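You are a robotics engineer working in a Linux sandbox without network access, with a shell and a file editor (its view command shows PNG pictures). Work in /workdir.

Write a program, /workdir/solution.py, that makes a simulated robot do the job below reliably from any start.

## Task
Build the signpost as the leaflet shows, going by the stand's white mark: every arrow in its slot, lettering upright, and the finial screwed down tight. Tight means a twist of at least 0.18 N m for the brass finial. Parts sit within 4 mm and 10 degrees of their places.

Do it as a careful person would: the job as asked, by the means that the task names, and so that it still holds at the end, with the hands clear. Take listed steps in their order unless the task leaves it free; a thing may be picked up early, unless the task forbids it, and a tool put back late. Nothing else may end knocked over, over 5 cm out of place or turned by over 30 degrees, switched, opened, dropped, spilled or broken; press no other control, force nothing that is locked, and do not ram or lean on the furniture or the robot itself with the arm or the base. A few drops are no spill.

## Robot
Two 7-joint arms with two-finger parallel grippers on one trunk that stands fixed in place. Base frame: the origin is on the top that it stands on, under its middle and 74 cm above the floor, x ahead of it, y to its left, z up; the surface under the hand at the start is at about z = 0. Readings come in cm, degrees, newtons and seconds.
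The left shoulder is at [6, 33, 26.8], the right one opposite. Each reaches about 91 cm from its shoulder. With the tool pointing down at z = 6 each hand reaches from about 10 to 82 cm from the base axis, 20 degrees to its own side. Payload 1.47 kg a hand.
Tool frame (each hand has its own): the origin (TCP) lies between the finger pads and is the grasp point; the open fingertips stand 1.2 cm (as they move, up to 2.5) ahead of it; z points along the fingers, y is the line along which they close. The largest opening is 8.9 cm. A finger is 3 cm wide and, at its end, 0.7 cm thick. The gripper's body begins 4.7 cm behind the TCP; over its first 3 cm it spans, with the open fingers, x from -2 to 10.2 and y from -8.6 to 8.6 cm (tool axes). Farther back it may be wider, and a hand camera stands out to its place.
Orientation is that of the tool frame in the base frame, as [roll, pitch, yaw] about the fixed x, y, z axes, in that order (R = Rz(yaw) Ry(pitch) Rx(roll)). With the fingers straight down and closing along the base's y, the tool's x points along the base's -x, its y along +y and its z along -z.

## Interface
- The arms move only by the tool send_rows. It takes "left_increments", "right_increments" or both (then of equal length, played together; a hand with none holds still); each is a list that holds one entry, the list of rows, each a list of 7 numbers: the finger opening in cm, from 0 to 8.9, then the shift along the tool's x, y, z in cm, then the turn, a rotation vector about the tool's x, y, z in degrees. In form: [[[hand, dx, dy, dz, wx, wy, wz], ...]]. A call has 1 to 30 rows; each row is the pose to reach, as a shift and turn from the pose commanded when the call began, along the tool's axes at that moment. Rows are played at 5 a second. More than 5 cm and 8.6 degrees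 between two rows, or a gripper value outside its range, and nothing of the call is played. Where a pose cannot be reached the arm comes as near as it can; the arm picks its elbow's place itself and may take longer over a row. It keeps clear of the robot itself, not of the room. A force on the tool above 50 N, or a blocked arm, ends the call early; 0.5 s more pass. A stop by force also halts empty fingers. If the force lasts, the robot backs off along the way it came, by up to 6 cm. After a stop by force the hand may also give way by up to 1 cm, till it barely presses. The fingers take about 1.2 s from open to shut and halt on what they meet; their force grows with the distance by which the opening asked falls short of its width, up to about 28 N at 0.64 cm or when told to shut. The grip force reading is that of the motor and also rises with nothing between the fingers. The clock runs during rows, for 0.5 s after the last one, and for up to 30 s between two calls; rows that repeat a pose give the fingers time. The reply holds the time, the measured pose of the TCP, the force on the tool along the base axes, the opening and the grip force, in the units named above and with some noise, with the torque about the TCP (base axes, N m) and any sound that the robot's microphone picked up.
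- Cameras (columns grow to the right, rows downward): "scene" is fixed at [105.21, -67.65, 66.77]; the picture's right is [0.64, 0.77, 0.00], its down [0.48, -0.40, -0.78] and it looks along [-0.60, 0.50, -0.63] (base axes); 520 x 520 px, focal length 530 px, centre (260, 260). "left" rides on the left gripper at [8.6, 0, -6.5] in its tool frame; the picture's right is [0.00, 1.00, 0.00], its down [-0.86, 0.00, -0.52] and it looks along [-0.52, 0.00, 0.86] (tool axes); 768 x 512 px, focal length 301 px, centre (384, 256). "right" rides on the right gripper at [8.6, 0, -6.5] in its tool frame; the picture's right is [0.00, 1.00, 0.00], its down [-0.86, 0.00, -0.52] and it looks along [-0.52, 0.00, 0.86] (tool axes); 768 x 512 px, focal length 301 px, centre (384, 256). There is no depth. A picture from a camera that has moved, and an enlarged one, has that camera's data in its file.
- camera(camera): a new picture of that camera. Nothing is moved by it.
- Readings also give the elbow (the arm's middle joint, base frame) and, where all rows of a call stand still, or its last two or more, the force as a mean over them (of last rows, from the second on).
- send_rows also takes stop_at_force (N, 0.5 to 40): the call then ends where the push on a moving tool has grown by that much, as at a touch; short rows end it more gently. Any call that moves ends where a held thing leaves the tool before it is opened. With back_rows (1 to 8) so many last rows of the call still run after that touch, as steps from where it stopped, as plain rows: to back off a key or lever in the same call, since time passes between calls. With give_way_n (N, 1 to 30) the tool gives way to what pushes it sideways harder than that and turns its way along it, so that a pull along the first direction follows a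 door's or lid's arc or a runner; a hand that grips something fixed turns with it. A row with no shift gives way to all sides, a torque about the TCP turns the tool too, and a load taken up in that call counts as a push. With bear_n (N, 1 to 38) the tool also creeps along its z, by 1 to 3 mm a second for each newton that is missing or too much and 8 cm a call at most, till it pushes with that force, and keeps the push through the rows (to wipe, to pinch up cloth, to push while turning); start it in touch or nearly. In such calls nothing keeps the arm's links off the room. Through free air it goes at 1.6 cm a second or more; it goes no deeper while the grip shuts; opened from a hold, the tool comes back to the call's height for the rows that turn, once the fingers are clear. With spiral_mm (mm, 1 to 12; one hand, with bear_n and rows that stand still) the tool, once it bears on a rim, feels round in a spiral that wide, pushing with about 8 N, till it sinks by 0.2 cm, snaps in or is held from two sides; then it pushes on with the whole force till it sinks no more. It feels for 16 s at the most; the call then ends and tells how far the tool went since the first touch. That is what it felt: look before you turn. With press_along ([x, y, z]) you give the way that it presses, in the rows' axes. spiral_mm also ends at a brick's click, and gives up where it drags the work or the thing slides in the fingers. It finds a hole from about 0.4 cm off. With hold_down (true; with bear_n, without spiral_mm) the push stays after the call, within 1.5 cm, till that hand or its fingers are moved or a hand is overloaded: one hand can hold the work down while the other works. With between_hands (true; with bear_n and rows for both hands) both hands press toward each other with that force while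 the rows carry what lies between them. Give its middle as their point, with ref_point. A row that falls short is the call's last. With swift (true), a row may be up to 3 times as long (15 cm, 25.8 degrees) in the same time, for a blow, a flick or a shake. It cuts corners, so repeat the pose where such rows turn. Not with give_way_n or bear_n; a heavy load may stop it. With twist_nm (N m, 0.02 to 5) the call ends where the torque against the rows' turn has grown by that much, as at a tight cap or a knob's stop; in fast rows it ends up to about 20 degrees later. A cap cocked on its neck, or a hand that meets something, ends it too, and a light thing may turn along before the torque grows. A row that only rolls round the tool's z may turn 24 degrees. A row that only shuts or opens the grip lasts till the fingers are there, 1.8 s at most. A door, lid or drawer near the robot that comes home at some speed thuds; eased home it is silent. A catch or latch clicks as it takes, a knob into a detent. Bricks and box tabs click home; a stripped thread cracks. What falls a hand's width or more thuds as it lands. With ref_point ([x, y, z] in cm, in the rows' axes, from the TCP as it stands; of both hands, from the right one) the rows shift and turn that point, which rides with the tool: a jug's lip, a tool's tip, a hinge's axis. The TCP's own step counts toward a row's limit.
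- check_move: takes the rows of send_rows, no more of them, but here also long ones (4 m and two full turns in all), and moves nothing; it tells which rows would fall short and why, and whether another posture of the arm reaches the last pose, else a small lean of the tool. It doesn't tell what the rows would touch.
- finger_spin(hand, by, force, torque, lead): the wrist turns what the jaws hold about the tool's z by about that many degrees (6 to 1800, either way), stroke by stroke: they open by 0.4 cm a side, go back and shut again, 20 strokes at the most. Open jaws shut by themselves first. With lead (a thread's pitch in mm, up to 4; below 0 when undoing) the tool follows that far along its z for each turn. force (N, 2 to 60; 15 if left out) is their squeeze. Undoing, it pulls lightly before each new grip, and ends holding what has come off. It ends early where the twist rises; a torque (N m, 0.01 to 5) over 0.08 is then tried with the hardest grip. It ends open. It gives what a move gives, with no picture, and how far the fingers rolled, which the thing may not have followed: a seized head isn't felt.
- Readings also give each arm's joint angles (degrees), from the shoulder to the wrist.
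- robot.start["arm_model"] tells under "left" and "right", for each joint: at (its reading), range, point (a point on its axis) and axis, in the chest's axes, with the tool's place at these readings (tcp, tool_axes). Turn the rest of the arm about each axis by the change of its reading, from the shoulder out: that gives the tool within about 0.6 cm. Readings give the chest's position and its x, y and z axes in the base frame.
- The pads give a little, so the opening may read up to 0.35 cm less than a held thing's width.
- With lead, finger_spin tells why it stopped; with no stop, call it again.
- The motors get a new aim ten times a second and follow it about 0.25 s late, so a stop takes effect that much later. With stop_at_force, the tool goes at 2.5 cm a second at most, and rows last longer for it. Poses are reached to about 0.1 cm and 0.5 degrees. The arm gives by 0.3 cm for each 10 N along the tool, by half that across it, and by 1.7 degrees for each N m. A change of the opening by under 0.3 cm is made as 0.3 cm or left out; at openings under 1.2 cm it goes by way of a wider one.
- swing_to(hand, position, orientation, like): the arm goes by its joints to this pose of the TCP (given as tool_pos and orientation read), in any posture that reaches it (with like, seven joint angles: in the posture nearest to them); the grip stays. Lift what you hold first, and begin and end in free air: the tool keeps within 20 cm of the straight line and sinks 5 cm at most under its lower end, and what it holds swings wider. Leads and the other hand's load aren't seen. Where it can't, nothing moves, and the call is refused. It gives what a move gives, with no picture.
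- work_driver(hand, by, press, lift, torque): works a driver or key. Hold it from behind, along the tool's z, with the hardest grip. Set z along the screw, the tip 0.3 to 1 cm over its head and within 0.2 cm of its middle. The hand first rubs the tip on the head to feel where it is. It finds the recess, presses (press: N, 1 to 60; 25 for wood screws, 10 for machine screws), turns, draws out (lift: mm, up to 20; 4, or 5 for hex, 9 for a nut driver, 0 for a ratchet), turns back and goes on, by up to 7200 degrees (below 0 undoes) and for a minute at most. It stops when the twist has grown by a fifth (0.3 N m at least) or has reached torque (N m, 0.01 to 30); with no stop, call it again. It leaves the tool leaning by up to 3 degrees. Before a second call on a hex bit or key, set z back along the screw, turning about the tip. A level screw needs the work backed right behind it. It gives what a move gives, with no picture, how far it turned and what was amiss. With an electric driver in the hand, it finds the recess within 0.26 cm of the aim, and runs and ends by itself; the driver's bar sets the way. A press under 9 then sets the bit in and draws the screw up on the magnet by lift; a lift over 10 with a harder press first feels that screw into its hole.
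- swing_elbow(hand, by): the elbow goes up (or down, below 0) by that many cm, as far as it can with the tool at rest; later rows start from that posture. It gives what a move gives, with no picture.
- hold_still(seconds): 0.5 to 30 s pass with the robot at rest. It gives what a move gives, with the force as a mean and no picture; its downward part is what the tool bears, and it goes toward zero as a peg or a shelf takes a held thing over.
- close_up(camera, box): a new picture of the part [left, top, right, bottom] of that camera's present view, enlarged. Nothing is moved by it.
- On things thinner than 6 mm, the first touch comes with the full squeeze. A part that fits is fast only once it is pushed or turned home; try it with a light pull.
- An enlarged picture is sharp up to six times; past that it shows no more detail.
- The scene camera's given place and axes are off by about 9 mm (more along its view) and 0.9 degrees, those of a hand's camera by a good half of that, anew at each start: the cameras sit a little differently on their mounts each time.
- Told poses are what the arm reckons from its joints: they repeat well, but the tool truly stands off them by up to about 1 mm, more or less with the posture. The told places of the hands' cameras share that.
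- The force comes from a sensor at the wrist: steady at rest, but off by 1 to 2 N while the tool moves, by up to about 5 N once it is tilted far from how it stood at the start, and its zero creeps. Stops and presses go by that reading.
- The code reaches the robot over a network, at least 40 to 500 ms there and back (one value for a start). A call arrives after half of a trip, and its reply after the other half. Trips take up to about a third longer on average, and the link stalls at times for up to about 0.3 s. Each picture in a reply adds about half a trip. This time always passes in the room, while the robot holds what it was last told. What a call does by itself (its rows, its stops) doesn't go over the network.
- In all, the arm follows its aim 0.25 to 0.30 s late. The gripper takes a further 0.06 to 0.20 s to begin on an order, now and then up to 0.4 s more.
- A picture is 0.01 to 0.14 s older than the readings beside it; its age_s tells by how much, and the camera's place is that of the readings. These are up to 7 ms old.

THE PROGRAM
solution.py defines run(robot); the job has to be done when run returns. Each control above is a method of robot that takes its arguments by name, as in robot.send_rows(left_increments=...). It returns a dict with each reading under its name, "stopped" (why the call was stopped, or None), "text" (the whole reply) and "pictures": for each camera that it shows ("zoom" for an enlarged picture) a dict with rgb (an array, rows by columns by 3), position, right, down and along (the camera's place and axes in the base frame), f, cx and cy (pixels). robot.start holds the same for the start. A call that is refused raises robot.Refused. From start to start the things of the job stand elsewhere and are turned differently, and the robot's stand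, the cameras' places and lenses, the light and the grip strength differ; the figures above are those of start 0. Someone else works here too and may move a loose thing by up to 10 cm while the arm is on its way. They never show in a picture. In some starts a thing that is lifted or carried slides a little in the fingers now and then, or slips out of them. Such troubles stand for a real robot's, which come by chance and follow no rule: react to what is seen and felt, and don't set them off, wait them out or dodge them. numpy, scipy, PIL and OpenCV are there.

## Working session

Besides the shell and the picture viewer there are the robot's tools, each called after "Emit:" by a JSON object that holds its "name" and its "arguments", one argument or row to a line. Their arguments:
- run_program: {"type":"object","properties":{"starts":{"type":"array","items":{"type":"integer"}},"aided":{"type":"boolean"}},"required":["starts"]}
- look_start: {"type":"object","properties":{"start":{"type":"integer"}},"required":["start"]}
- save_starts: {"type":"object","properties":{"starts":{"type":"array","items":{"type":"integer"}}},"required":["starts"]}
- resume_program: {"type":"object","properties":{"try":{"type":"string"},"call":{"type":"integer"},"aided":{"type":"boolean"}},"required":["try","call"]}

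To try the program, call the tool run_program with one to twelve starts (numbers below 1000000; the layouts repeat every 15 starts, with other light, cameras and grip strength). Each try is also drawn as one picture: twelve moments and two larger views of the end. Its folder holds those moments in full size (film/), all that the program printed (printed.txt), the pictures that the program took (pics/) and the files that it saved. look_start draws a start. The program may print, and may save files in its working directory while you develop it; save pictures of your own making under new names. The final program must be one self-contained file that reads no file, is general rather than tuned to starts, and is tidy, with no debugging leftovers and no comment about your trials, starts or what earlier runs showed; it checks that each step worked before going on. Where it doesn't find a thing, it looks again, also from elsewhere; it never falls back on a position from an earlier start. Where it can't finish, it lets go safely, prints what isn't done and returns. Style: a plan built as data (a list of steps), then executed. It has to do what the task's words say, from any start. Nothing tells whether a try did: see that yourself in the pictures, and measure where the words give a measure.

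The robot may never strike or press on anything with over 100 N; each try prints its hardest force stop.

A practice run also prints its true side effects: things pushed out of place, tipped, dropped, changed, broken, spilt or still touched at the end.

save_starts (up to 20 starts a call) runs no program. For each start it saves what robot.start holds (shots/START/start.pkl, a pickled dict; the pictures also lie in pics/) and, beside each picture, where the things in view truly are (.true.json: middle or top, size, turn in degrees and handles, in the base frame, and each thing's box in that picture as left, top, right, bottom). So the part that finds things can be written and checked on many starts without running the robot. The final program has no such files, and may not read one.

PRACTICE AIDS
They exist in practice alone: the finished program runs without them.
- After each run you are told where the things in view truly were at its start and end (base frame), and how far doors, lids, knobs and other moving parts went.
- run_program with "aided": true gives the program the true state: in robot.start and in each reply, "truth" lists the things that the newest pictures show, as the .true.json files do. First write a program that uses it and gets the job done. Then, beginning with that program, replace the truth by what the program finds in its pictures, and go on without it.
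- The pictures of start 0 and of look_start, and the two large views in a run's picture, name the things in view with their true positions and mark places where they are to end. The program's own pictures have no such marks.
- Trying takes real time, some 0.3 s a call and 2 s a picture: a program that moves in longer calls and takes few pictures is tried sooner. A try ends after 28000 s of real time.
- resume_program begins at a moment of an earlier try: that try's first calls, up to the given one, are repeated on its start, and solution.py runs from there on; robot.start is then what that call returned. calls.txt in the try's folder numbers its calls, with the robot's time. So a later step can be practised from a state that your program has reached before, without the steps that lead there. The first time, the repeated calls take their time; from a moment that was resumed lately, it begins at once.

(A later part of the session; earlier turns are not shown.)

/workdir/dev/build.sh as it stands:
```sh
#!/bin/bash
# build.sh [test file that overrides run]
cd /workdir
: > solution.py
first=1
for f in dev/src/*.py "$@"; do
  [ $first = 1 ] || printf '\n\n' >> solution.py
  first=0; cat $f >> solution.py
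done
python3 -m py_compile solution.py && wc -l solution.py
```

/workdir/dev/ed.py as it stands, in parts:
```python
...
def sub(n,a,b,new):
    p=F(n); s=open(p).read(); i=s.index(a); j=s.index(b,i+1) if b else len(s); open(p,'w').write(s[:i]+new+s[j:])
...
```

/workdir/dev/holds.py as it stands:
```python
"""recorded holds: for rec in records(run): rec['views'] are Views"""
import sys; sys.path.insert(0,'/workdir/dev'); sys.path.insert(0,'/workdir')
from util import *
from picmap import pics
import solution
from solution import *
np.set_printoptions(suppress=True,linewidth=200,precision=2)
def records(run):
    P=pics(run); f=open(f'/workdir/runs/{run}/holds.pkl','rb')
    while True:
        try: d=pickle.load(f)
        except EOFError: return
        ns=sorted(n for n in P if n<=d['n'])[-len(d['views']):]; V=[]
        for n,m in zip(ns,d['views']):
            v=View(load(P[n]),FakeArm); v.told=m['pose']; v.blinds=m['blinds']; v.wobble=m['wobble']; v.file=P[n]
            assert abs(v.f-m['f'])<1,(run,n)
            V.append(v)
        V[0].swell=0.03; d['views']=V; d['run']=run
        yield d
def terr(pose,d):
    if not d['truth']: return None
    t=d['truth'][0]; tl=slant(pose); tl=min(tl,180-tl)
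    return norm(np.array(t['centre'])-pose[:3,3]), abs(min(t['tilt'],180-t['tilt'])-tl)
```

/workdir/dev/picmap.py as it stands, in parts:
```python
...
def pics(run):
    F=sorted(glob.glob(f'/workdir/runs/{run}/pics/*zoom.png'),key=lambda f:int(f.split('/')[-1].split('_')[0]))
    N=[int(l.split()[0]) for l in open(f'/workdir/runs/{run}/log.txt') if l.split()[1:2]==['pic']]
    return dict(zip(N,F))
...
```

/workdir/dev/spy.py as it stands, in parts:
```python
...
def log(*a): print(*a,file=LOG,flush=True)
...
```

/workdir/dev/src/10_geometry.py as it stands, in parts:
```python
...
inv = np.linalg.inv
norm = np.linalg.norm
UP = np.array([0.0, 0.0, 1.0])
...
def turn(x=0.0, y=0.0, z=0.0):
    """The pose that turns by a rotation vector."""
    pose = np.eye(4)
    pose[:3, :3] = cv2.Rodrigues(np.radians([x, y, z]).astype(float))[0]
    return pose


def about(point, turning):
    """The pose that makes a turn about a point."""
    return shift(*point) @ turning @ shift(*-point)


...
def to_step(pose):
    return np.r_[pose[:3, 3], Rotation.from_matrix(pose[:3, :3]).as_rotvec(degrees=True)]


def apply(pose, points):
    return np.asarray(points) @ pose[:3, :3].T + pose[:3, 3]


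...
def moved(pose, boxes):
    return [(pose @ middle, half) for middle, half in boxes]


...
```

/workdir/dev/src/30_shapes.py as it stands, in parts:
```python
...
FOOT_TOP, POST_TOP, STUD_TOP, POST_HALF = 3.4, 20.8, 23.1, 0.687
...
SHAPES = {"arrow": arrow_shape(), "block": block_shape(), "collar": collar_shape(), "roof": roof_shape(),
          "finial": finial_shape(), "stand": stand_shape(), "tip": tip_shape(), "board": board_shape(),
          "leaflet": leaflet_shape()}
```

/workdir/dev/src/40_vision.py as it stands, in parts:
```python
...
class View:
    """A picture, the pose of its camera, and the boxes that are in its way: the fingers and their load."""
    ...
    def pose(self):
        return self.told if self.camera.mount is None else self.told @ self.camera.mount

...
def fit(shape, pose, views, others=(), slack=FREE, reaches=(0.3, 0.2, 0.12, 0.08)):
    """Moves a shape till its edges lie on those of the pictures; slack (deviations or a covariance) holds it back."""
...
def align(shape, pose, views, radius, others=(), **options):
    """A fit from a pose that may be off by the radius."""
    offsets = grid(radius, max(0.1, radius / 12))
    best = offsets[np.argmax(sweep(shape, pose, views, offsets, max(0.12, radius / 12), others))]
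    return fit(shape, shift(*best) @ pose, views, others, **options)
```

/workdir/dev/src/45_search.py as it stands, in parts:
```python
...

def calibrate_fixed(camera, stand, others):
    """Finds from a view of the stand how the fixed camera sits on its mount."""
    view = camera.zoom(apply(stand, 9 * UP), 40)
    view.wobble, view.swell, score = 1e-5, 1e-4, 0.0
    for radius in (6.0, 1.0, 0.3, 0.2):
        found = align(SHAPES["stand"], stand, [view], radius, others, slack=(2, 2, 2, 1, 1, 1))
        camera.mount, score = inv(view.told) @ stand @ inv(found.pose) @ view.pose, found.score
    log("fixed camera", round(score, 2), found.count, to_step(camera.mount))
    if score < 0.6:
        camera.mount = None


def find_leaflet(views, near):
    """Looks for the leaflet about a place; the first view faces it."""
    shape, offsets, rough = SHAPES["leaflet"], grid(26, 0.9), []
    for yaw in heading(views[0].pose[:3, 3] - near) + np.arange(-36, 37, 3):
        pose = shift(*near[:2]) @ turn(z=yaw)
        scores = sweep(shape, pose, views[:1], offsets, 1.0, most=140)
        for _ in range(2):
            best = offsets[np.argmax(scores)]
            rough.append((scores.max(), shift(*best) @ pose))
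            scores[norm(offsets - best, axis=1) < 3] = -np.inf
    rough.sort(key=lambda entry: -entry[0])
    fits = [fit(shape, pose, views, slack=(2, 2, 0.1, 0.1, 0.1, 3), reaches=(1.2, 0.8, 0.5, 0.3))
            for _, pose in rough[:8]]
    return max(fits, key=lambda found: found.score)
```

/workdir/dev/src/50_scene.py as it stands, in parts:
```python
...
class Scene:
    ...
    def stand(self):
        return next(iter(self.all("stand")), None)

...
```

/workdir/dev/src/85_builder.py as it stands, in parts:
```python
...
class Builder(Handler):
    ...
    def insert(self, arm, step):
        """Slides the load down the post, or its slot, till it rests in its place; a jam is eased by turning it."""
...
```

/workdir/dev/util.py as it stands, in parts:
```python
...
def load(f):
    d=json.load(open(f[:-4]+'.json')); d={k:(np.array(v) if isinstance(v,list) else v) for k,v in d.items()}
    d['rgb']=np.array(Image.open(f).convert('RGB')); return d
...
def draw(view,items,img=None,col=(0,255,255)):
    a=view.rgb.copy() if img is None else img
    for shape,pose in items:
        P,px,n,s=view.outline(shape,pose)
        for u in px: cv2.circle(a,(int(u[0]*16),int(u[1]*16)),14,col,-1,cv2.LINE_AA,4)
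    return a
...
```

View /workdir/dev/a.png

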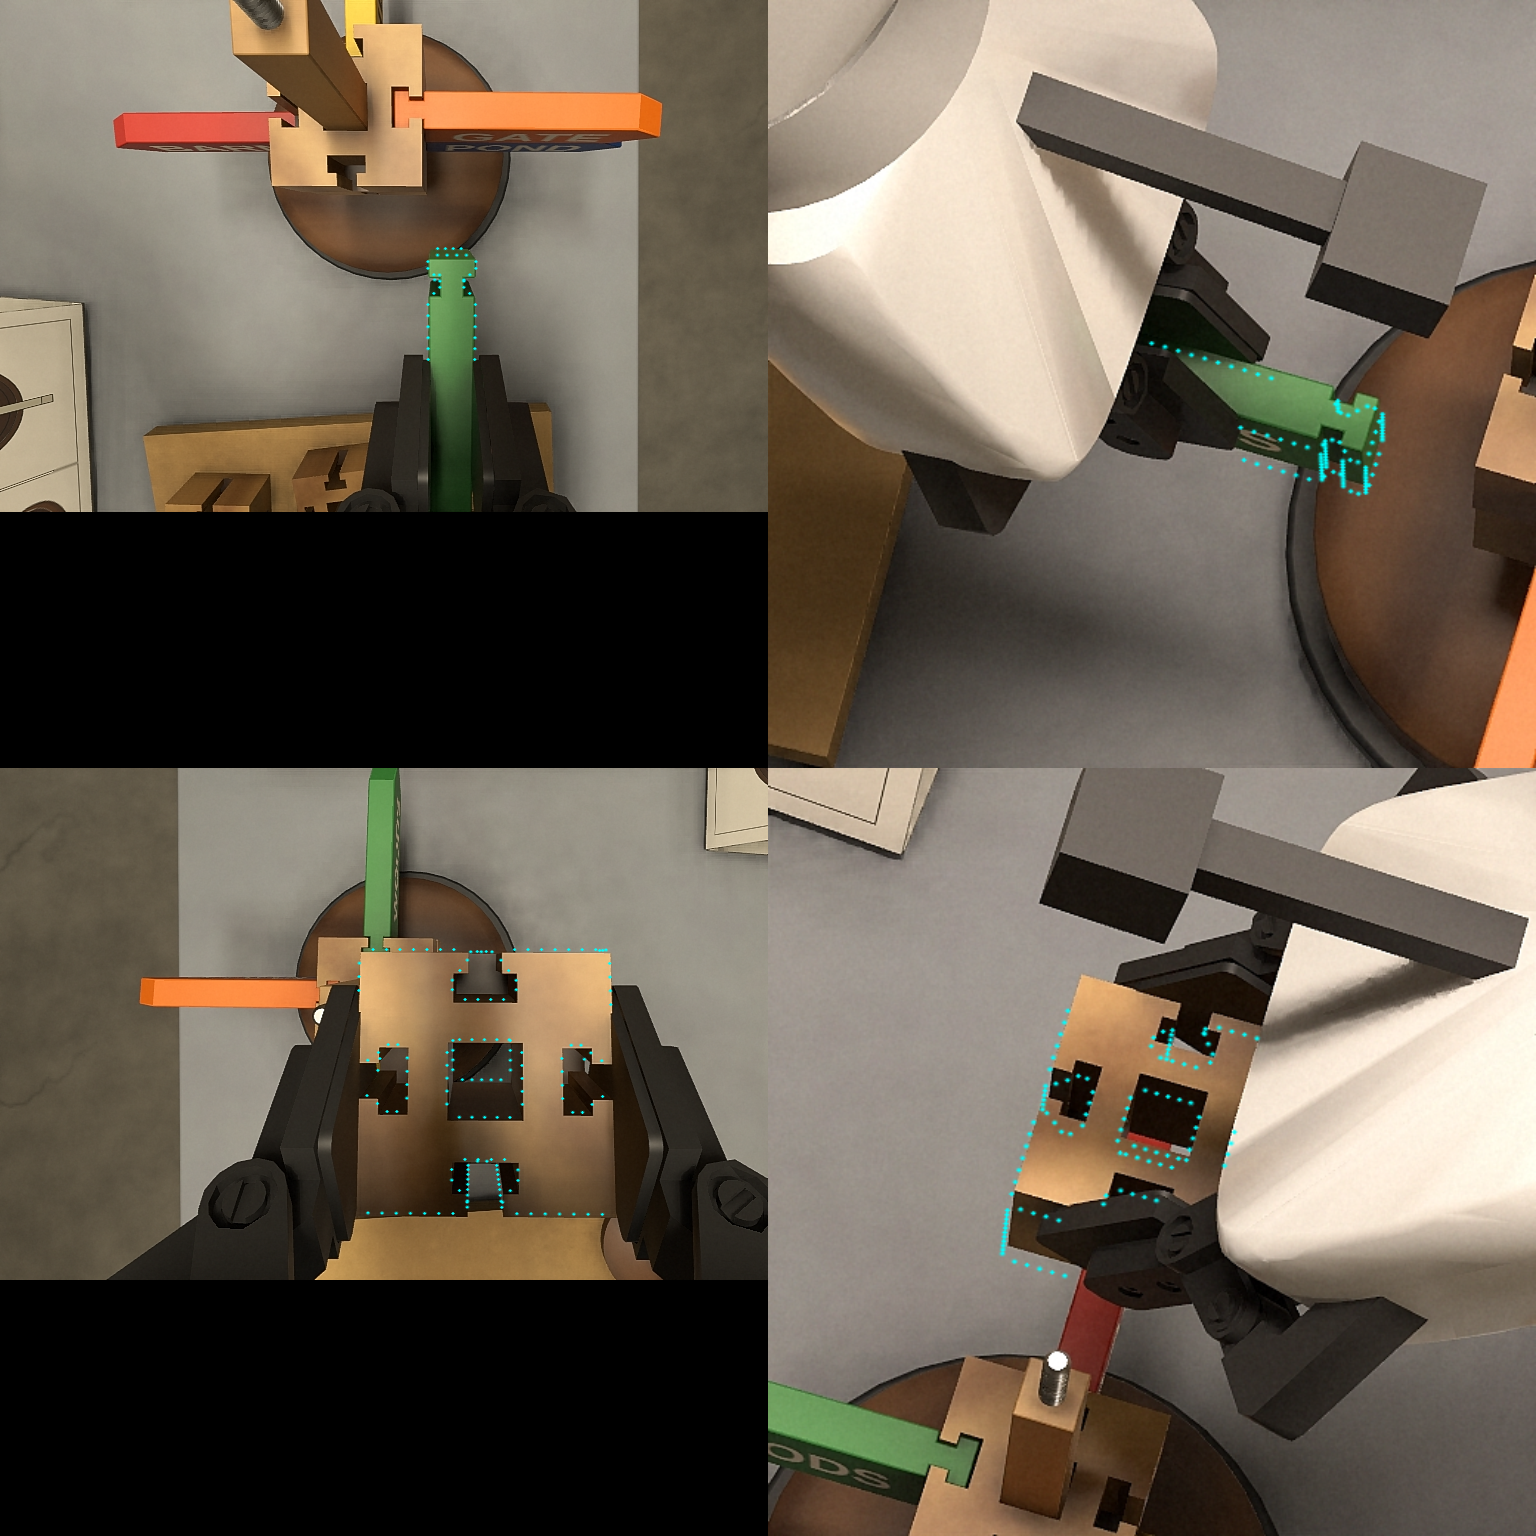

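```bash
cd /workdir && cat dev/picmap.py; grep -n "pic scene" runs/030_start39/log.txt | head -3; cat > dev/t_x.py <<'E'
import sys; sys.path.insert(0,'/workdir/dev')
from holds import *
run='030_start39'
D=pickle.load(open(f'runs/{run}/s8.pkl','rb')); D0=pickle.load(open(f'runs/{run}/v73.pkl','rb'))
st=[t for t in D['things'] if t['kind']=='stand'][0]['pose']; st0=[t for t in D0['things'] if t['kind']=='stand'][0]['pose']
print(to_step(st),to_step(st0),to_step(D['fixed']))
P=pics(run)
import re
n0=int([l for l in open(f'runs/{run}/log.txt') if 'pic scene' in l][0].split()[0])
class C: mount=D['fixed']
ims=[]
for n,s in ((n0,st0),(406,st)):
    v=View(load(P[n]),C); a=draw(v,[(SHAPES['stand'],s)]); ims.append(cv2.resize(a,(900,900)))
    print(n,v.f,v.rgb.shape,to_step(v.told))
Image.fromarray(np.hstack(ims)).save('dev/a.png')
E
python3 dev/t_x.py
```

```text
"""pics(run) -> {log call number: file}"""
import glob
def pics(run):
    F=sorted(glob.glob(f'/workdir/runs/{run}/pics/*zoom.png'),key=lambda f:int(f.split('/')[-1].split('_')[0]))
    N=[int(l.split()[0]) for l in open(f'/workdir/runs/{run}/log.txt') if l.split()[1:2]==['pic']]
    return dict(zip(N,F))
if __name__=='__main__':
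    import sys; P=pics(sys.argv[1]); print(' '.join(P[int(n)] for n in sys.argv[2:]))
33:33 pic scene None None
105:93 pic scene None None
110:96 pic scene None None
[ 44.2  -10.07   0.01  -0.08   0.14 131.31] [ 44.23 -10.02   0.02  -0.05   0.09 131.31] [-0.13 -0.88  0.49 -0.04 -0.06 -0.34]
33 1395.6 (520, 520, 3) [  63.36   11.8   112.49  -48.36 -167.3    23.02]
406 2965.6 (520, 520, 3) [  63.36   11.8   112.49  -48.36 -167.3    23.02]
```

View /workdir/dev/a.png

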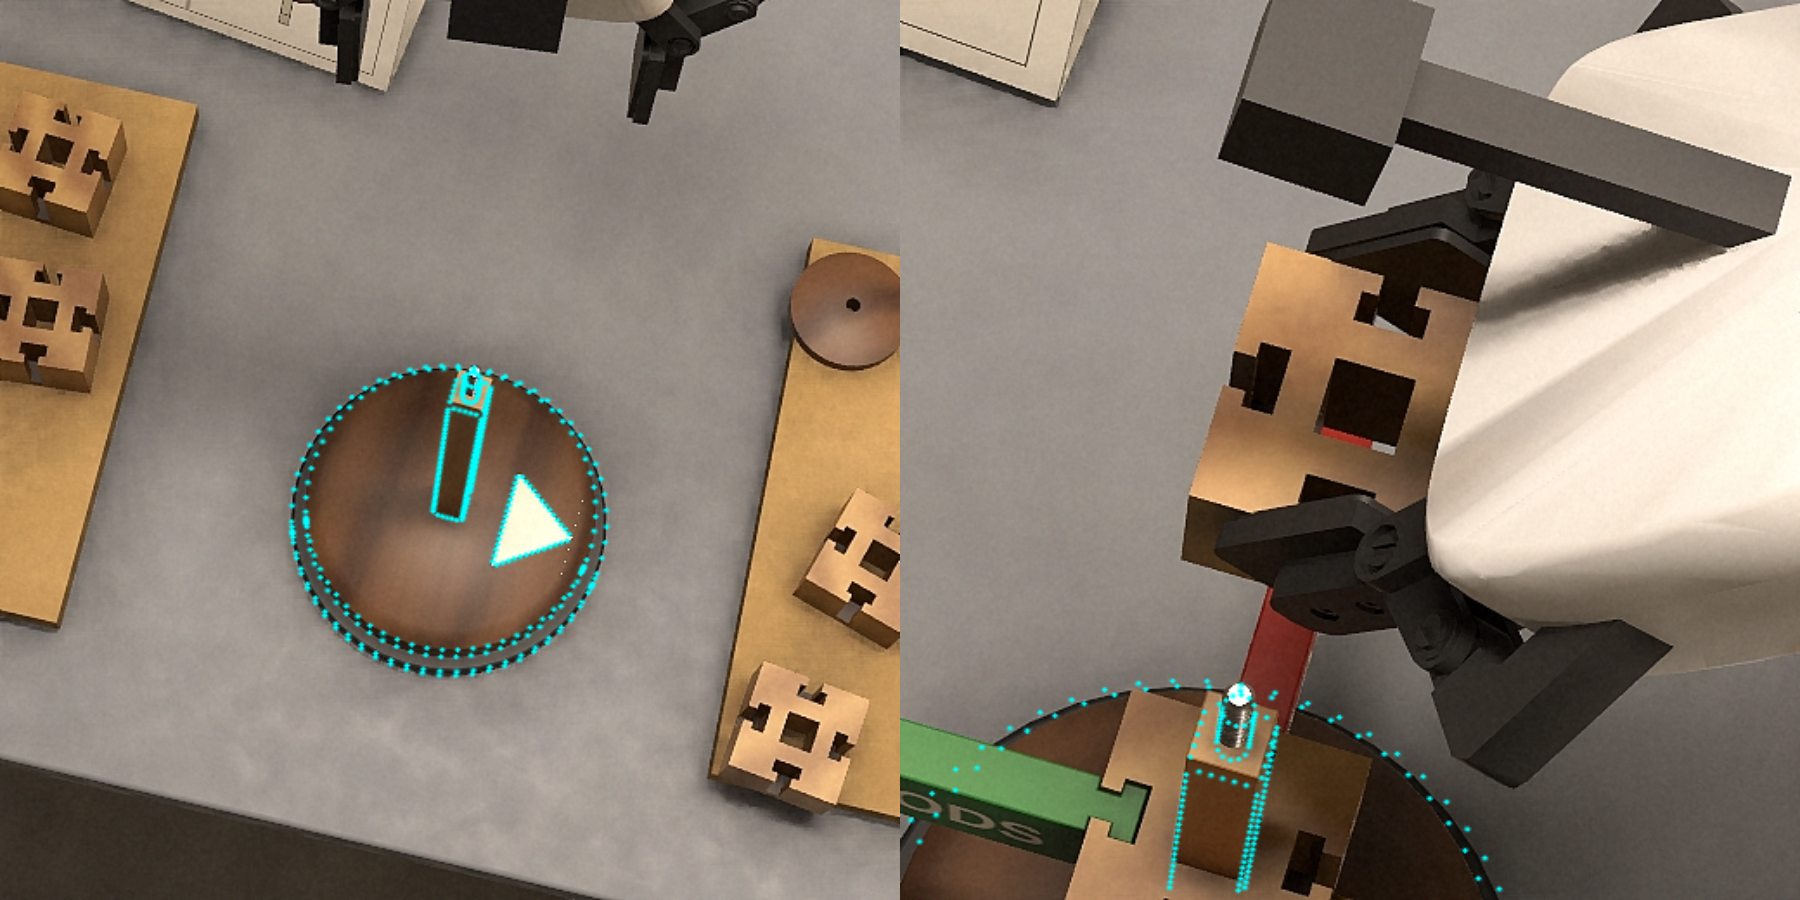

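```bash
cd /workdir && sed -n 95,181p dev/src/30_shapes.py; cat > dev/t_x.py <<'E'
import sys; sys.path.insert(0,'/workdir/dev')
from holds import *
import os
for run in sorted(os.listdir('runs')):
    if run[:3] not in('029','030'): continue
    out=[]
    for d in records(run):
        if len(d['views'])<2 or not d['truth']: continue
        hold,doubt=d['taken']; sh=SHAPES[d['kind']]; P=d['pose']@hold
        if norm(np.array(d['truth'][0]['centre'])-P[:3,3])>0.17: continue
        v=d['views'][1]; v.wobble=1e-5
        f=align(sh,P,[v],0.5,d['others'],slack=(.3,.3,.3,.2,.2,.2))
        if f.score<0.6 or f.count<50: continue
        e=(f.pose[:3,3]-P[:3,3])@v.pose[:3,:3]
        out.append((P[2,3],e[0],e[1]))
    o=np.array(out); 
    l=[l for l in open(f'runs/{run}/log.txt') if l.startswith('fixed')]
    print(run,l[0][12:22] if l else '',v.pose[:3,3],len(o),'low',np.median(o[o[:,0]<20,1:],0) if len(o) and (o[:,0]<20).any() else None,'high',np.median(o[o[:,0]>=20,1:],0) if len(o) else None,'sd',o[:,1:].std(0) if len(o) else None,flush=True)
E
python3 dev/t_x.py
```

```text
    solids = [box((end, head), (-side, side), (-top, top)), box((head, shoulder), (-neck, neck), (-top, top)),
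              box((shoulder, point), (-side, side), (-top, top)),
              (shift(point) @ turn(y=45), np.array([0.85, side, 0.85]))]
    return Shape(edges, solids)


def block_shape(hole=0.734, lip=2.085, back=1.515, neck=0.337, wide=0.635, floor=SLOT_FLOOR):
    half, top = 2.5, BLOCK_HEIGHT / 2
    slot = [(half, -neck), (lip, -neck), (lip, -wide), (back, -wide), (back, wide), (lip, wide), (lip, neck),
            (half, neck)]
    rim = [(half, -half)] + slot + [(half, half)]
    side = [((*a, top), (*b, top)) for a, b in zip(rim, rim[1:])]
    side += [((half, y, floor), (half, y, top)) for y in (-neck, neck)]
    side += [((half, -neck, floor), (half, neck, floor)), ((half, -half, -top), (half, half, -top)),
             ((half, half, -top), (half, half, top)), ((hole, -hole, top), (hole, hole, top)),
             ((hole, -hole, -top), (hole, hole, -top))]
    walls = [box((hole, back), (-half, half), (-top, top)), box((wide, half), (wide, half), (-top, top)),
             box((lip, half), (neck, half), (-top, top)), box((lip, half), (-half, -neck), (-top, top)),
             box((hole, half), (-half, half), (-top, floor))]
    walls[0] = box((hole, back), (-back, back), (-top, top))
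    quarters = [turn(z=angle) for angle in (0, 90, 180, 270)]
    return Shape([apply(quarter, edge) for quarter in quarters for edge in side],
                 [wall for quarter in quarters for wall in moved(quarter, walls)],
                 bulk=[box((-half, half), (-half, half), (-top, top))])


def collar_shape(half=1.49, hole=0.76):
    top = COLLAR_HEIGHT / 2
    edges = prism(square(half), -top, top) + prism(square(hole), -top, top)[:8]
    wall = [box((hole, half), (-half, half), (-top, top))]
    return Shape(edges, [moved(turn(z=angle), wall)[0] for angle in (0, 90, 180, 270)],
                 bulk=[box((-1.5, 1.5), (-1.5, 1.5), (-top, top))])


def roof_shape(radius=2.9, rim=0.2, hole=0.35):
    return Shape(profile=[(radius, -0.7), (radius, rim), (hole, 0.7)],
                 rings=[(hole, -0.7), (radius, -0.7), (radius, rim), (hole, 0.7)], bulk=disc(radius, -0.7, 0.5))


def finial_shape(radius=1.1, neck=-0.65, ball_at=BALL_AT, ball=BALL_RADIUS):
    heights = np.linspace(neck + 0.01, ball_at + ball, 24)
    profile = [(radius, -1.65), (radius, neck)]
    profile += [(np.sqrt(max(ball ** 2 - (z - ball_at) ** 2, 0)), z) for z in heights]
    return Shape(profile=profile, rings=[(0.3, -1.65), (radius, -1.65), (radius, neck)], ball=(ball_at, ball),
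                 bulk=disc(radius, -1.65, 1.5)[::2] + disc(ball, -0.3, 1.0)[1::2], spacing=0.2)


def stand_shape(plate=7.47, plate_top=1.03, wood=6.78, rim=2.79):
    mark = [(x, y, FOOT_TOP + 0.04) for x, y in ((5.87, 0), (2.585, 2.365), (2.585, -2.365))]
    post = box((-POST_HALF, POST_HALF), (-POST_HALF, POST_HALF), (FOOT_TOP, POST_TOP))
    profile = [(plate, 0), (plate, plate_top), (wood, plate_top + 0.001), (wood, rim), (6.0, FOOT_TOP),
               (0.3, FOOT_TOP + 0.001), (0.3, STUD_TOP - 0.14)]
    rings = [(plate, 0), (plate, plate_top), (wood, plate_top), (wood, rim), (0.3, POST_TOP), (0.3, STUD_TOP - 0.14)]
    return Shape(loop(mark) + prism(square(POST_HALF), FOOT_TOP, POST_TOP), [post], profile, rings,
                 bulk=[post, box((-0.3, 0.3), (-0.3, 0.3), (POST_TOP, STUD_TOP))] + disc(plate, 0, FOOT_TOP))


def tip_shape(length=5.0):
    """The upper end of the stand's post, in the stand's frame."""
    low = POST_TOP - length
    edges = [edge for edge in prism(square(POST_HALF), low, POST_TOP) if max(edge[0][2], edge[1][2]) > low]
    return Shape(edges, [box((-POST_HALF, POST_HALF), (-POST_HALF, POST_HALF), (low, POST_TOP))],
                 [(0.3, POST_TOP), (0.3, STUD_TOP - 0.14)], [(0.3, POST_TOP), (0.3, STUD_TOP - 0.14)], spacing=0.1)


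def board_shape(length=13.49, width=10.98):
    rim = [(length, width), (-length, width), (-length, -width), (length, -width)]
    return Shape(prism(rim, 0, BOARD_TOP), [box((-length, length), (-width, width), (0, BOARD_TOP))], spacing=0.8)


def leaflet_shape(half=21.0, length=29.9, margin=20.1, low=0.75, high=26.15):
    """A sheet that leans back on a prop, its printed side toward its x."""
    sheet = shift(9.65, 0, 0.7) @ turn(y=-30)
    lines = loop([(0, half, 0), (0, half, length), (0, -half, length), (0, -half, 0)])
    lines += [((0, y, low), (0, y, high)) for y in np.linspace(-margin, margin, 5)]
    lines += [((0, -margin, z), (0, margin, z)) for z in np.linspace(low, high, 3)]
    solids = moved(sheet, [box((-1.5, -0.1), (-half, half), (-0.7, length))])
    return Shape([apply(sheet, line) for line in lines], solids,
                 bulk=solids + [box((-9.7, -3), (-half, half), (0, 21))], spacing=1.2)


# The robot's own middle: its mast, which leans back, the mast's bracket, and its foot.
TRUNK = [*moved(shift(-0.3, 0.4, 10) @ turn(y=-14.2), [box((-2, 2), (-2, 2), (0, 100))]),
         box((-12, 6.9), (-2.8, 2.8), (0, 11.5)), *disc(5.2, 0, 6.3)]
SHAPES = {"arrow": arrow_shape(), "block": block_shape(), "collar": collar_shape(), "roof": roof_shape(),
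          "finial": finial_shape(), "stand": stand_shape(), "tip": tip_shape(), "board": board_shape(),
          "leaflet": leaflet_shape()}
029_start15  0.83 417  [ 67.6    7.19 109.22] 28 low [0.04 0.  ] high [ 0.02 -0.  ] sd [0.04 0.03]
029_start17  0.85 410  [ 58.77  28.11 110.87] 31 low [-0.01 -0.01] high [-0.04 -0.01] sd [0.06 0.06]
029_start18  0.84 261  [ 51.7    7.18 109.36] 17 low [ 0.01 -0.06] high [-0.01 -0.03] sd [0.04 0.04]
029_start19  0.85 410  [ 68.12  21.64 106.74] 24 low [0.   0.02] high [-0.02 -0.03] sd [0.04 0.05]
029_start20  0.82 414  [ 78.21   3.71 107.7 ] 23 low [-0.09 -0.08] high [-0.   -0.05] sd [0.09 0.06]
029_start21  0.78 421  [ 63.47  27.89 139.98] 8 low None high [ 0.06 -0.17] sd [0.06 0.06]
030_start39  0.78 419  [ 62.95  10.9  112.26] 13 low [ 0.11 -0.18] high [ 0.07 -0.29] sd [0.06 0.09]
030_start40  0.83 392  [121.42 -52.4   65.5 ] 23 low [-0.08 -0.03] high [-0.03 -0.03] sd [0.06 0.07]
030_start41  0.8 413 [ [ 76.66 -22.31 107.88] 26 low [-0.01 -0.  ] high [ 0.03 -0.08] sd [0.07 0.09]
030_start42  0.85 415  [ 83.16 -19.84 109.62] 30 low [-0.03 -0.05] high [ 0.06 -0.09] sd [0.08 0.06]
030_start43  0.58 384  [ 83.16 -19.84 109.62] 0 low None high None sd None
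030_start44  0.81 404  [ 91.16  17.81 139.99] 23 low [ 0.05 -0.04] high [ 0.06 -0.04] sd [0.05 0.04]
```

```bash
cd /workdir && cat > dev/t_x.py <<'E'
import sys; sys.path.insert(0,'/workdir/dev')
from holds import *
import os,glob
ims=[]
for run in sorted(os.listdir('runs')):
    if run[:3] not in('029','030'): continue
    v0=sorted(glob.glob(f'runs/{run}/v*.pkl'),key=lambda f:int(f.split('/v')[1][:-4]))[0]
    D0=pickle.load(open(v0,'rb')); stand=[t for t in D0['things'] if t['kind']=='stand'][0]['pose']
    P=pics(run); n0=int([l for l in open(f'runs/{run}/log.txt') if 'pic scene' in l][0].split()[0])
    class C: mount=D0['fixed']
    view=View(load(P[n0]),C); view.wobble,view.swell=1e-5,1e-4
    if C.mount is None:
        for radius in (6.0, 1.0, 0.3, 0.2):
            found = align(SHAPES["stand"], stand, [view], radius, [], slack=(2, 2, 2, 1, 1, 1))
            C.mount = inv(view.told) @ stand @ inv(found.pose) @ view.pose
        print('score',found.score)
        Image.fromarray(cv2.resize(draw(view,[(SHAPES['stand'],stand)]),(1000,1000))).save('dev/a.png')
    f=align(SHAPES['tip'],stand,[view],0.8,slack=(.3,.3,.01,.01,.01,.01))
    e=(f.pose[:3,3]-stand[:3,3])@view.pose[:3,:3]
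    print(run,round(f.score,2),f.count,e[:2],end=' | ')
    k=0
    for d in records(run):
        if len(d['views'])<2: continue
        v=d['views'][1]; v.wobble,v.swell=1e-5,1e-4; v.load=moved(d['pose']@d['taken'][0],SHAPES[d['kind']].bulk)
        f=align(SHAPES['tip'],stand,[v],0.8,slack=(.3,.3,.01,.01,.01,.01))
        if f.count>100:
            print(round(f.score,2),f.count,((f.pose[:3,3]-stand[:3,3])@v.pose[:3,:3])[:2],end=' '); k+=1
        if k==2 or d['n']>250: break
    print()
E
python3 dev/t_x.py
```

```text
029_start15 0.81 244 [0. 0.] | 0.87 240 [-0. -0.] 0.89 244 [-0.   -0.01] 
029_start17 0.88 242 [-0.  0.] | 0.89 206 [-0.01 -0.  ] 0.88 233 [-0.01  0.  ] 
029_start18 0.82 89 [-0.   -0.01] | 
029_start19 0.89 241 [-0. -0.] | 0.88 207 [-0.   -0.01] 0.87 179 [-0. -0.] 
029_start20 0.79 242 [-0.01  0.02] | 0.88 204 [0.01 0.02] 0.84 206 [-0.03  0.06] 
029_start21 0.77 247 [0. 0.] | 0.85 244 [ 0.01 -0.01] 0.84 244 [-0.   -0.01] 
030_start39 0.88 245 [ 0.04 -0.24] | 0.87 191 [ 0.05 -0.23] 0.9 245 [ 0.05 -0.23] 
030_start40 0.84 243 [-0.    0.02] | 0.87 223 [-0.    0.02] 0.81 164 [-0.01  0.02] 
030_start41 0.83 244 [ 0. -0.] | 0.77 236 [ 0. -0.] 0.84 244 [ 0. -0.] 
030_start42 0.86 242 [ 0. -0.] | 0.87 242 [ 0.01 -0.01] 0.83 242 [ 0. -0.] 
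score 0.5808732836673199
030_start43 0.76 249 [ 0.31 -0.02] | 
030_start44 0.74 245 [-0. -0.] | 0.83 215 [0.03 0.  ] 0.68 106 [-0.02  0.55] 
```

View /workdir/dev/a.png

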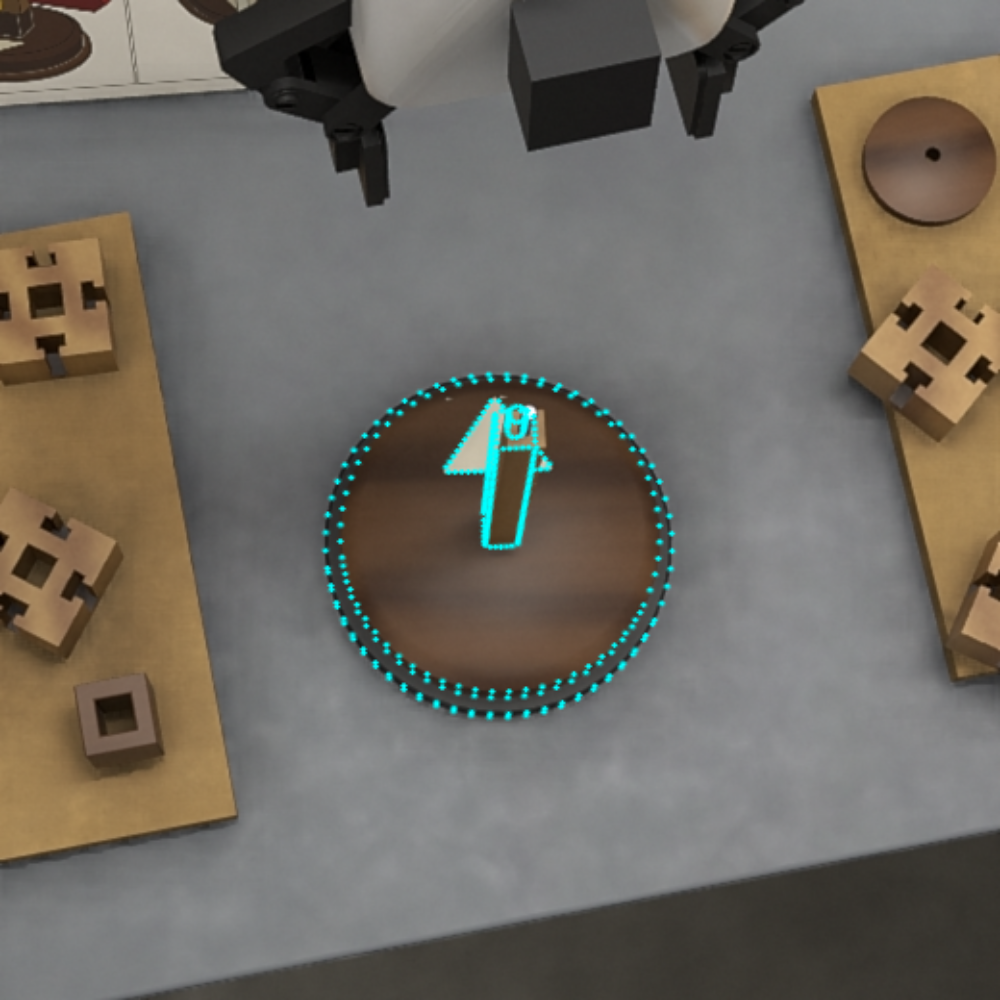

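```bash
cd /workdir && cat dev/ed.py && python3 - <<'E'
import sys; sys.path.insert(0,'dev')
from ed import *
sub(45,'def calibrate_fixed','def find_leaflet','''def calibrate_fixed(camera, stand, others):
    """Finds from a view of the stand, its foot first and then its tip, how the fixed camera sits on its mount."""
    view = camera.zoom(apply(stand, 9 * UP), 40)
    view.wobble, view.swell = 1e-5, 1e-4

    def seen_at(pose):
        camera.mount = inv(view.told) @ stand @ inv(pose) @ view.pose

    for radius in (6.0, 1.0, 0.3):
        seen_at(align(SHAPES["stand"], stand, [view], radius, others, slack=(2, 2, 2, 1, 1, 1)).pose)
    tip = align(SHAPES["tip"], stand, [view], 1.0, others, slack=(0.3, 0.3, 0.01, 0.01, 0.01, 0.01))
    lean = np.cross(UP, apply(inv(stand), tip.pose[:3, 3])) / (POST_TOP - FOOT_TOP)
    seen_at(stand @ about(FOOT_TOP * UP, turn(*np.degrees(lean))))
    found = fit(SHAPES["stand"], stand, [view], others, (2, 2, 2, 0.1, 0.1, 1), (0.2, 0.12, 0.08))
    seen_at(found.pose)
    log("fixed camera", round(found.score, 2), round(tip.score, 2), found.count, to_step(camera.mount))
    if min(found.score, tip.score) < 0.6:
        camera.mount = None


''')
E
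sed -n 190,218p dev/src/45_search.py; dev/build.sh dev/spy.py dev/t_build.py
cat > dev/t_x.py <<'E'
import sys; sys.path.insert(0,'/workdir/dev')
from holds import *
import os,glob
solution.log=lambda *a: print(*a,end=' | ')
for run in sorted(os.listdir('runs')):
    if run[:3] not in('029','030'): continue
    v0=sorted(glob.glob(f'runs/{run}/v*.pkl'),key=lambda f:int(f.split('/v')[1][:-4]))[0]
    D0=pickle.load(open(v0,'rb')); stand=[t for t in D0['things'] if t['kind']=='stand'][0]['pose']
    P=pics(run); n0=int([l for l in open(f'runs/{run}/log.txt') if 'pic scene' in l][0].split()[0])
    class C:
        mount=None
        @staticmethod
        def zoom(*a): return View(load(P[n0]),C)
    print(run,end=' ')
    calibrate_fixed(C,stand,[])
    view=C.zoom(); view.wobble,view.swell=1e-5,1e-4
    f=align(SHAPES['tip'],stand,[view],0.8,slack=(.3,.3,.01,.01,.01,.01))
    print(((f.pose[:3,3]-stand[:3,3])@view.pose[:3,:3])[:2],end=' ')
    out=[]
    for d in records(run):
        if len(d['views'])<2 or not d['truth']: continue
        hold,doubt=d['taken']; sh=SHAPES[d['kind']]; Q=d['pose']@hold
        if norm(np.array(d['truth'][0]['centre'])-Q[:3,3])>0.17: continue
        v=d['views'][1]; v.wobble=1e-5; v.told=v.told@inv(D0['fixed'])@C.mount
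        f=align(sh,Q,[v],0.5,d['others'],slack=(.3,.3,.3,.2,.2,.2))
        if f.score<0.6 or f.count<50: continue
        e=(f.pose[:3,3]-Q[:3,3])@v.pose[:3,:3]
        out.append((Q[2,3],e[0],e[1]))
    o=np.array(out)
    if len(o): print(len(o),'low',np.median(o[o[:,0]<20,1:],0) if (o[:,0]<20).any() else None,'high',np.median(o[o[:,0]>=20,1:],0),end='')
    print(flush=True)
E
python3 dev/t_x.py
```

```text
import glob
def F(n): return glob.glob(f'/workdir/dev/src/{n}_*.py')[0]
def sub(n,a,b,new):
    p=F(n); s=open(p).read(); i=s.index(a); j=s.index(b,i+1) if b else len(s); open(p,'w').write(s[:i]+new+s[j:])
def rep(n,a,b):
    p=F(n); s=open(p).read(); assert a in s,a; open(p,'w').write(s.replace(a,b))
    return None


def calibrate_fixed(camera, stand, others):
    """Finds from a view of the stand, its foot first and then its tip, how the fixed camera sits on its mount."""
    view = camera.zoom(apply(stand, 9 * UP), 40)
    view.wobble, view.swell = 1e-5, 1e-4

    def seen_at(pose):
        camera.mount = inv(view.told) @ stand @ inv(pose) @ view.pose

    for radius in (6.0, 1.0, 0.3):
        seen_at(align(SHAPES["stand"], stand, [view], radius, others, slack=(2, 2, 2, 1, 1, 1)).pose)
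    tip = align(SHAPES["tip"], stand, [view], 1.0, others, slack=(0.3, 0.3, 0.01, 0.01, 0.01, 0.01))
    lean = np.cross(UP, apply(inv(stand), tip.pose[:3, 3])) / (POST_TOP - FOOT_TOP)
    seen_at(stand @ about(FOOT_TOP * UP, turn(*np.degrees(lean))))
    found = fit(SHAPES["stand"], stand, [view], others, (2, 2, 2, 0.1, 0.1, 1), (0.2, 0.12, 0.08))
    seen_at(found.pose)
    log("fixed camera", round(found.score, 2), round(tip.score, 2), found.count, to_step(camera.mount))
    if min(found.score, tip.score) < 0.6:
        camera.mount = None


def find_leaflet(views, near):
    """Looks for the leaflet about a place; the first view faces it."""
    shape, offsets, rough = SHAPES["leaflet"], grid(26, 0.9), []
    for yaw in heading(views[0].pose[:3, 3] - near) + np.arange(-36, 37, 3):
        pose = shift(*near[:2]) @ turn(z=yaw)
        scores = sweep(shape, pose, views[:1], offsets, 1.0, most=140)
2404 solution.py
029_start15 fixed camera 0.83 0.81 417 [ 0.74  0.08  0.49 -0.03 -0.28 -0.2 ] | [0. 0.] 28 low [0.04 0.  ] high [ 0.02 -0.  ]
029_start17 fixed camera 0.85 0.88 410 [-0.33  0.7  -1.62  0.09  0.29 -0.16] | [-0.  0.] 31 low [-0.01 -0.01] high [-0.04 -0.01]
029_start18 fixed camera 0.84 0.82 261 [-0.02 -1.02 -0.84 -0.09 -0.03 -0.65] | [ 0. -0.] 17 low [ 0.01 -0.05] high [-0.   -0.03]
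029_start19 fixed camera 0.85 0.89 409 [-0.05  0.33 -1.56  0.31 -0.64 -0.19] | [-0. -0.] 24 low [0.   0.03] high [-0.01 -0.03]
029_start20 fixed camera 0.82 0.79 414 [ 0.85 -0.64 -0.31 -0.61 -0.02  0.14] | [-0.  0.] 23 low [-0.08 -0.09] high [ 0.   -0.07]
029_start21 fixed camera 0.78 0.76 421 [ 0.47  0.39  0.29  0.51  0.39 -0.25] | [0. 0.] 8 low None high [ 0.06 -0.17]
030_start39 fixed camera 0.83 0.89 419 [-0.4   0.79  0.3   0.81  0.08 -0.42] | [-0.  0.] 13 low [ 0.08 -0.01] high [ 0.01 -0.01]
030_start40 fixed camera 0.82 0.84 392 [ 0.7   0.52 -1.66  0.31  0.64  0.09] | [-0.    0.01] 23 low [-0.07 -0.04] high [-0.03 -0.04]
030_start41 fixed camera 0.8 0.83 413 [-0.16 -0.02 -0.65  0.15 -0.15 -0.34] | [ 0. -0.] 26 low [-0.01 -0.  ] high [ 0.03 -0.08]
030_start42 fixed camera 0.85 0.86 415 [-0.34  0.56 -0.03 -0.3   0.27 -0.28] | [ 0. -0.] 30 low [-0.03 -0.05] high [ 0.06 -0.09]
030_start43 fixed camera 0.79 0.76 395 [-0.99 -0.58 -0.02 -0.28  0.39  1.03] | [0. 0.] 
030_start44 fixed camera 0.81 0.75 404 [ 0.    0.41  0.55  0.44 -0.19  0.02] | [-0. -0.] 23 low [ 0.05 -0.04] high [ 0.06 -0.05]
```

```bash
cd /workdir && n=$(grep -n '==== purple' runs/030_start39/log.txt | cut -d: -f1); sed -n "$n,+75p" runs/030_start39/log.txt | cut -c1-210 | tail -52
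```

```text
505 send_rows right {'rows': 3, 'last': [0.0, -0.74, 4.42, -0.45, -0.0, -0.0, -0.0]} -> [36.77, -10.52, 23.57] [-179.7, -30.1, -138.9] F [-0.5, 0.1, 0.1] T [-0.02, -0.1, 0.04] o 1.19 27.6 
506 pic right None None
hold purple arrow 1 0.9 71 [ 0.    0.05 -0.07  0.13  0.4  -0.04] loose 0.9 [ 0.    0.05 -0.07  0.13  0.4  -0.04]
   truth-load [ 0.06  0.   -0.09] 1
507 send_rows right {'rows': 4, 'last': [0.0, -0.52, -8.67, -0.26, 0.0, -0.0, 0.0]} -> [42.86, -16.74, 23.62] [-179.7, -30.1, -138.9] F [-0.3, -0.2, 0.0] T [0.01, -0.05, 0.01] o 1.19 27.8 
508 pic right None None
hold purple arrow 1 0.9 70 [ 0.    0.04 -0.07  0.15  0.34  0.02] loose 0.9 [ 0.    0.04 -0.07  0.15  0.34  0.02]
   truth-load [ 0.    0.05 -0.18] 1
509 send_rows right {'rows': 2, 'last': [0.0, 1.27, 4.26, 0.71, 0.0, -0.0, 0.0]} -> [38.86, -14.45, 23.54] [-179.7, -30.1, -138.8] F [-0.4, -0.1, 0.0] T [0.01, -0.07, 0.02] o 1.19 28.1 
socket 0.9 103 [-0.16  0.05 -0.01  0.02 -0.    0.39]
510 send_rows right {'stop_at_force': 7, 'rows': 1, 'last': [0.0, -0.02, -0.27, 0.15, 1.11, -0.21, -2.17]} -> [39.12, -14.63, 23.43] [180.0, -29.6, -136.4] F [-0.3, 0.0, -0.1] T [0.0, -0.05, 0.02] o 1.19 28.4 
511 pic right None None
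hold purple arrow 1 0.87 59 [ 0.02  0.04 -0.05 -0.01 -0.   -0.08] loose 0.87 [ 0.02  0.04 -0.05 -0.01 -0.   -0.08]
   truth-load [ 0.02  0.   -0.19] 1
socket 0.9 103 [-0.16  0.05 -0.01  0.02  0.    0.41]
512 send_rows right {'stop_at_force': 7, 'rows': 1, 'last': [0.0, -0.24, 0.01, 0.38, 0.16, 0.35, 0.09]} -> [39.13, -14.62, 22.99] [-179.8, -30.2, -136.5] F [-0.2, -0.1, 0.1] T [0.0, -0.04, 0.01] o 1.19 27.6 
513 send_rows right {'stop_at_force': 3, 'rows': 21, 'last': [0.0, -1.01, 0.01, 1.73, -0.0, 0.0, -0.0]} -> [39.1, -14.61, 22.17] [-179.8, -30.1, -136.5] F [-0.4, -0.2, 0.6] T [0.02, -0.05, 0.02] o 1.19 28.0 sto
RIM [-0.09 -0.01  0.09 -0.14  0.09 -0.12] [-0.4 -0.2  0.6]
514 send_rows right {'bear_n': 5, 'spiral_mm': 2.5, 'press_along': [-0.5, 0.0, 0.9], 'rows': 2, 'last': [0.0, 0.0, 0.0, 0.0, -0.0, 0.0, 0.0]} -> [38.89, -14.82, 21.31] [-179.8, -28.8, -136.2] F [-0.2, 0.0, 0.0]
FELT [ 0.14 -0.    2.04 -0.14  1.39  0.18] [-0.2  0.   0. ]
515 send_rows right {'stop_at_force': 3, 'rows': 28, 'last': [0.0, -1.32, 0.01, 2.4, 0.0, 0.0, 0.0]} -> [38.93, -14.82, 21.26] [-179.8, -28.8, -136.2] F [-0.5, -0.1, 0.5] T [0.0, -0.07, 0.02] o 1.19 28.0 stoppe
SEATED [ 0.11  0.02  1.99 -0.14  1.39  0.18] [-0.5 -0.1  0.5] [ 0.   -0.07  0.02]
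516 pic right None None
hold purple arrow 1 0.53 65 [-0.05  0.03  0.01  0.29  0.77 -0.38] loose 0.88 [ 0.24  0.04  0.15  0.08 -8.83  0.17]
   truth-load [ 0.08  0.19 -0.02] 11
SLID
517 send_rows right {'rows': 2, 'last': [0.0, -0.08, -0.01, -1.11, -0.03, 11.21, -0.06]} -> [39.29, -14.34, 22.24] [-179.9, -40.2, -136.0] F [-0.4, 0.0, 0.1] T [0.01, -0.07, 0.03] o 1.19 28.2 
518 send_rows right {'bear_n': 6, 'spiral_mm': 2.5, 'press_along': [-0.6, 0.0, 0.8], 'rows': 2, 'last': [0.0, 0.0, 0.0, -0.0, -0.0, 0.0, 0.0]} -> [39.1, -14.63, 17.41] [-179.9, -31.1, -136.0] F [-1.1, -4.0, 3.5
FELT [-0.22  0.01 -1.85 -0.02  7.92  0.19] [-1.1 -4.   3.5]
519 send_rows right {'stop_at_force': 3, 'rows': 7, 'last': [0.0, -0.36, 0.0, 0.6, -0.0, -0.0, 0.0]} -> [39.05, -14.65, 17.42] [-179.8, -31.3, -136.0] F [-0.9, -0.8, 0.0] T [0.05, -0.1, 0.02] o 1.19 28.2 stoppe
SEATED [-0.16 -0.01 -1.84  0.06  7.72  0.25] [-0.9 -0.8  0. ] [ 0.05 -0.1   0.02]
520 pic right None None
hold purple arrow 1 0.48 58 [ 0.12  0.03 -0.1   0.01  0.22  0.47] loose 0.86 [  1.31   0.     1.1    0.06 -40.72  -0.15]
   truth-load [0.16 0.16 0.81] 50
521 send_rows right {'stop_at_force': 3, 'rows': 6, 'last': [0.0, 0.43, 0.0, 0.26, 0.0, 0.0, 0.0]} -> [39.07, -14.63, 17.44] [-179.8, -31.3, -136.0] F [-0.6, -0.1, -0.1] T [0.0, -0.09, 0.03] o 1.19 28.1 stopped
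PULLED True [-0.01  0.   -0.03  0.    0.    0.  ]
522 send_rows right {'rows': 1, 'last': [0.0, 0.01, -0.0, 0.03, 0.0, 0.0, 0.0]} -> [39.08, -14.66, 17.46] [179.7, -31.6, -135.3] F [-4.0, -3.1, 5.7] T [0.43, -0.5, 0.02] o 1.19 28.1 
523 send_rows right {'rows': 3, 'last': [2.1, -0.0, 0.0, -0.0, 0.0, 0.0, 0.0]} -> [39.08, -14.66, 17.43] [179.8, -31.4, -135.4] F [-2.5, -1.8, 3.6] T [0.25, -0.32, 0.03] o 2.09 0.1 
524 send_rows right {'stop_at_force': 7, 'rows': 3, 'last': [2.1, 5.4, -0.03, -8.89, 0.0, 0.0, 0.0]} -> [39.11, -14.56, 27.86] [179.8, -31.9, -135.4] F [-0.4, 0.0, 0.1] T [0.0, -0.06, 0.03] o 2.09 0.0 
525 pic right None None
left purple arrow 0.63 109 [ 0.1   0.12 -0.04  0.78  0.9  -0.69]
526 send_rows right {'stop_at_force': 7, 'rows': 3, 'last': [2.1, 2.68, 0.22, -4.41, -1.32, -1.36, 3.08]} -> [38.99, -14.41, 32.95] [-179.2, -30.4, -139.0] F [-0.3, 0.0, 0.3] T [-0.01, -0.06, 0.02] o 2.09 0.1 
accept 0.63 1.08 8.2
527 swing_to right {'position': [13.9, 0.4, 54.1], 'orientation': [180.0, 31.7, 150.0], 'like': [95.2, -1.9, 3.1, 69.2, -31.9, 128.9, -68.5]} -> [13.89, 0.45, 54.14] [-179.9, 31.6, 150.1] F [-0.1, -0.3, 0.2] T 
528 pic right None None
529 swing_to right {'position': [35.1, -16.6, 49.5], 'orientation': [-180.0, 5.7, -150.0], 'like': [-9.3, -27.4, 23.6, 96.1, 12.7, 103.4, 166.0]} -> [35.11, -16.63, 49.47] [180.0, 5.9, -150.1] F [-0.3, -0.2, 0.
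530 pic right None None
accept 0.52 0.48 4.2
TROUBLE purple arrow at 16.1 cm the purple arrow is not in its place
531 send_rows right {'rows': 3, 'last': [8.9, 0.0, 0.0, 0.0, 0.0, 0.0, 0.0]} -> [35.11, -16.62, 49.48] [180.0, 6.0, -150.0] F [-0.4, -0.2, 0.2] T [0.01, -0.06, 0.0] o 8.86 0.1 
532 swing_to right {'position': [20.7, 13.6, 41.2], 'orientation': [173.3, -2.4, 45.3], 'like': [75.8, 5.8, 0.4, 79.7, -7.1, 95.9, 30.4]} -> [20.67, 13.61, 41.24] [173.1, -2.5, 45.1] F [-0.2, 0.0, 0.2] T [-0.02
533 pic right None None
```

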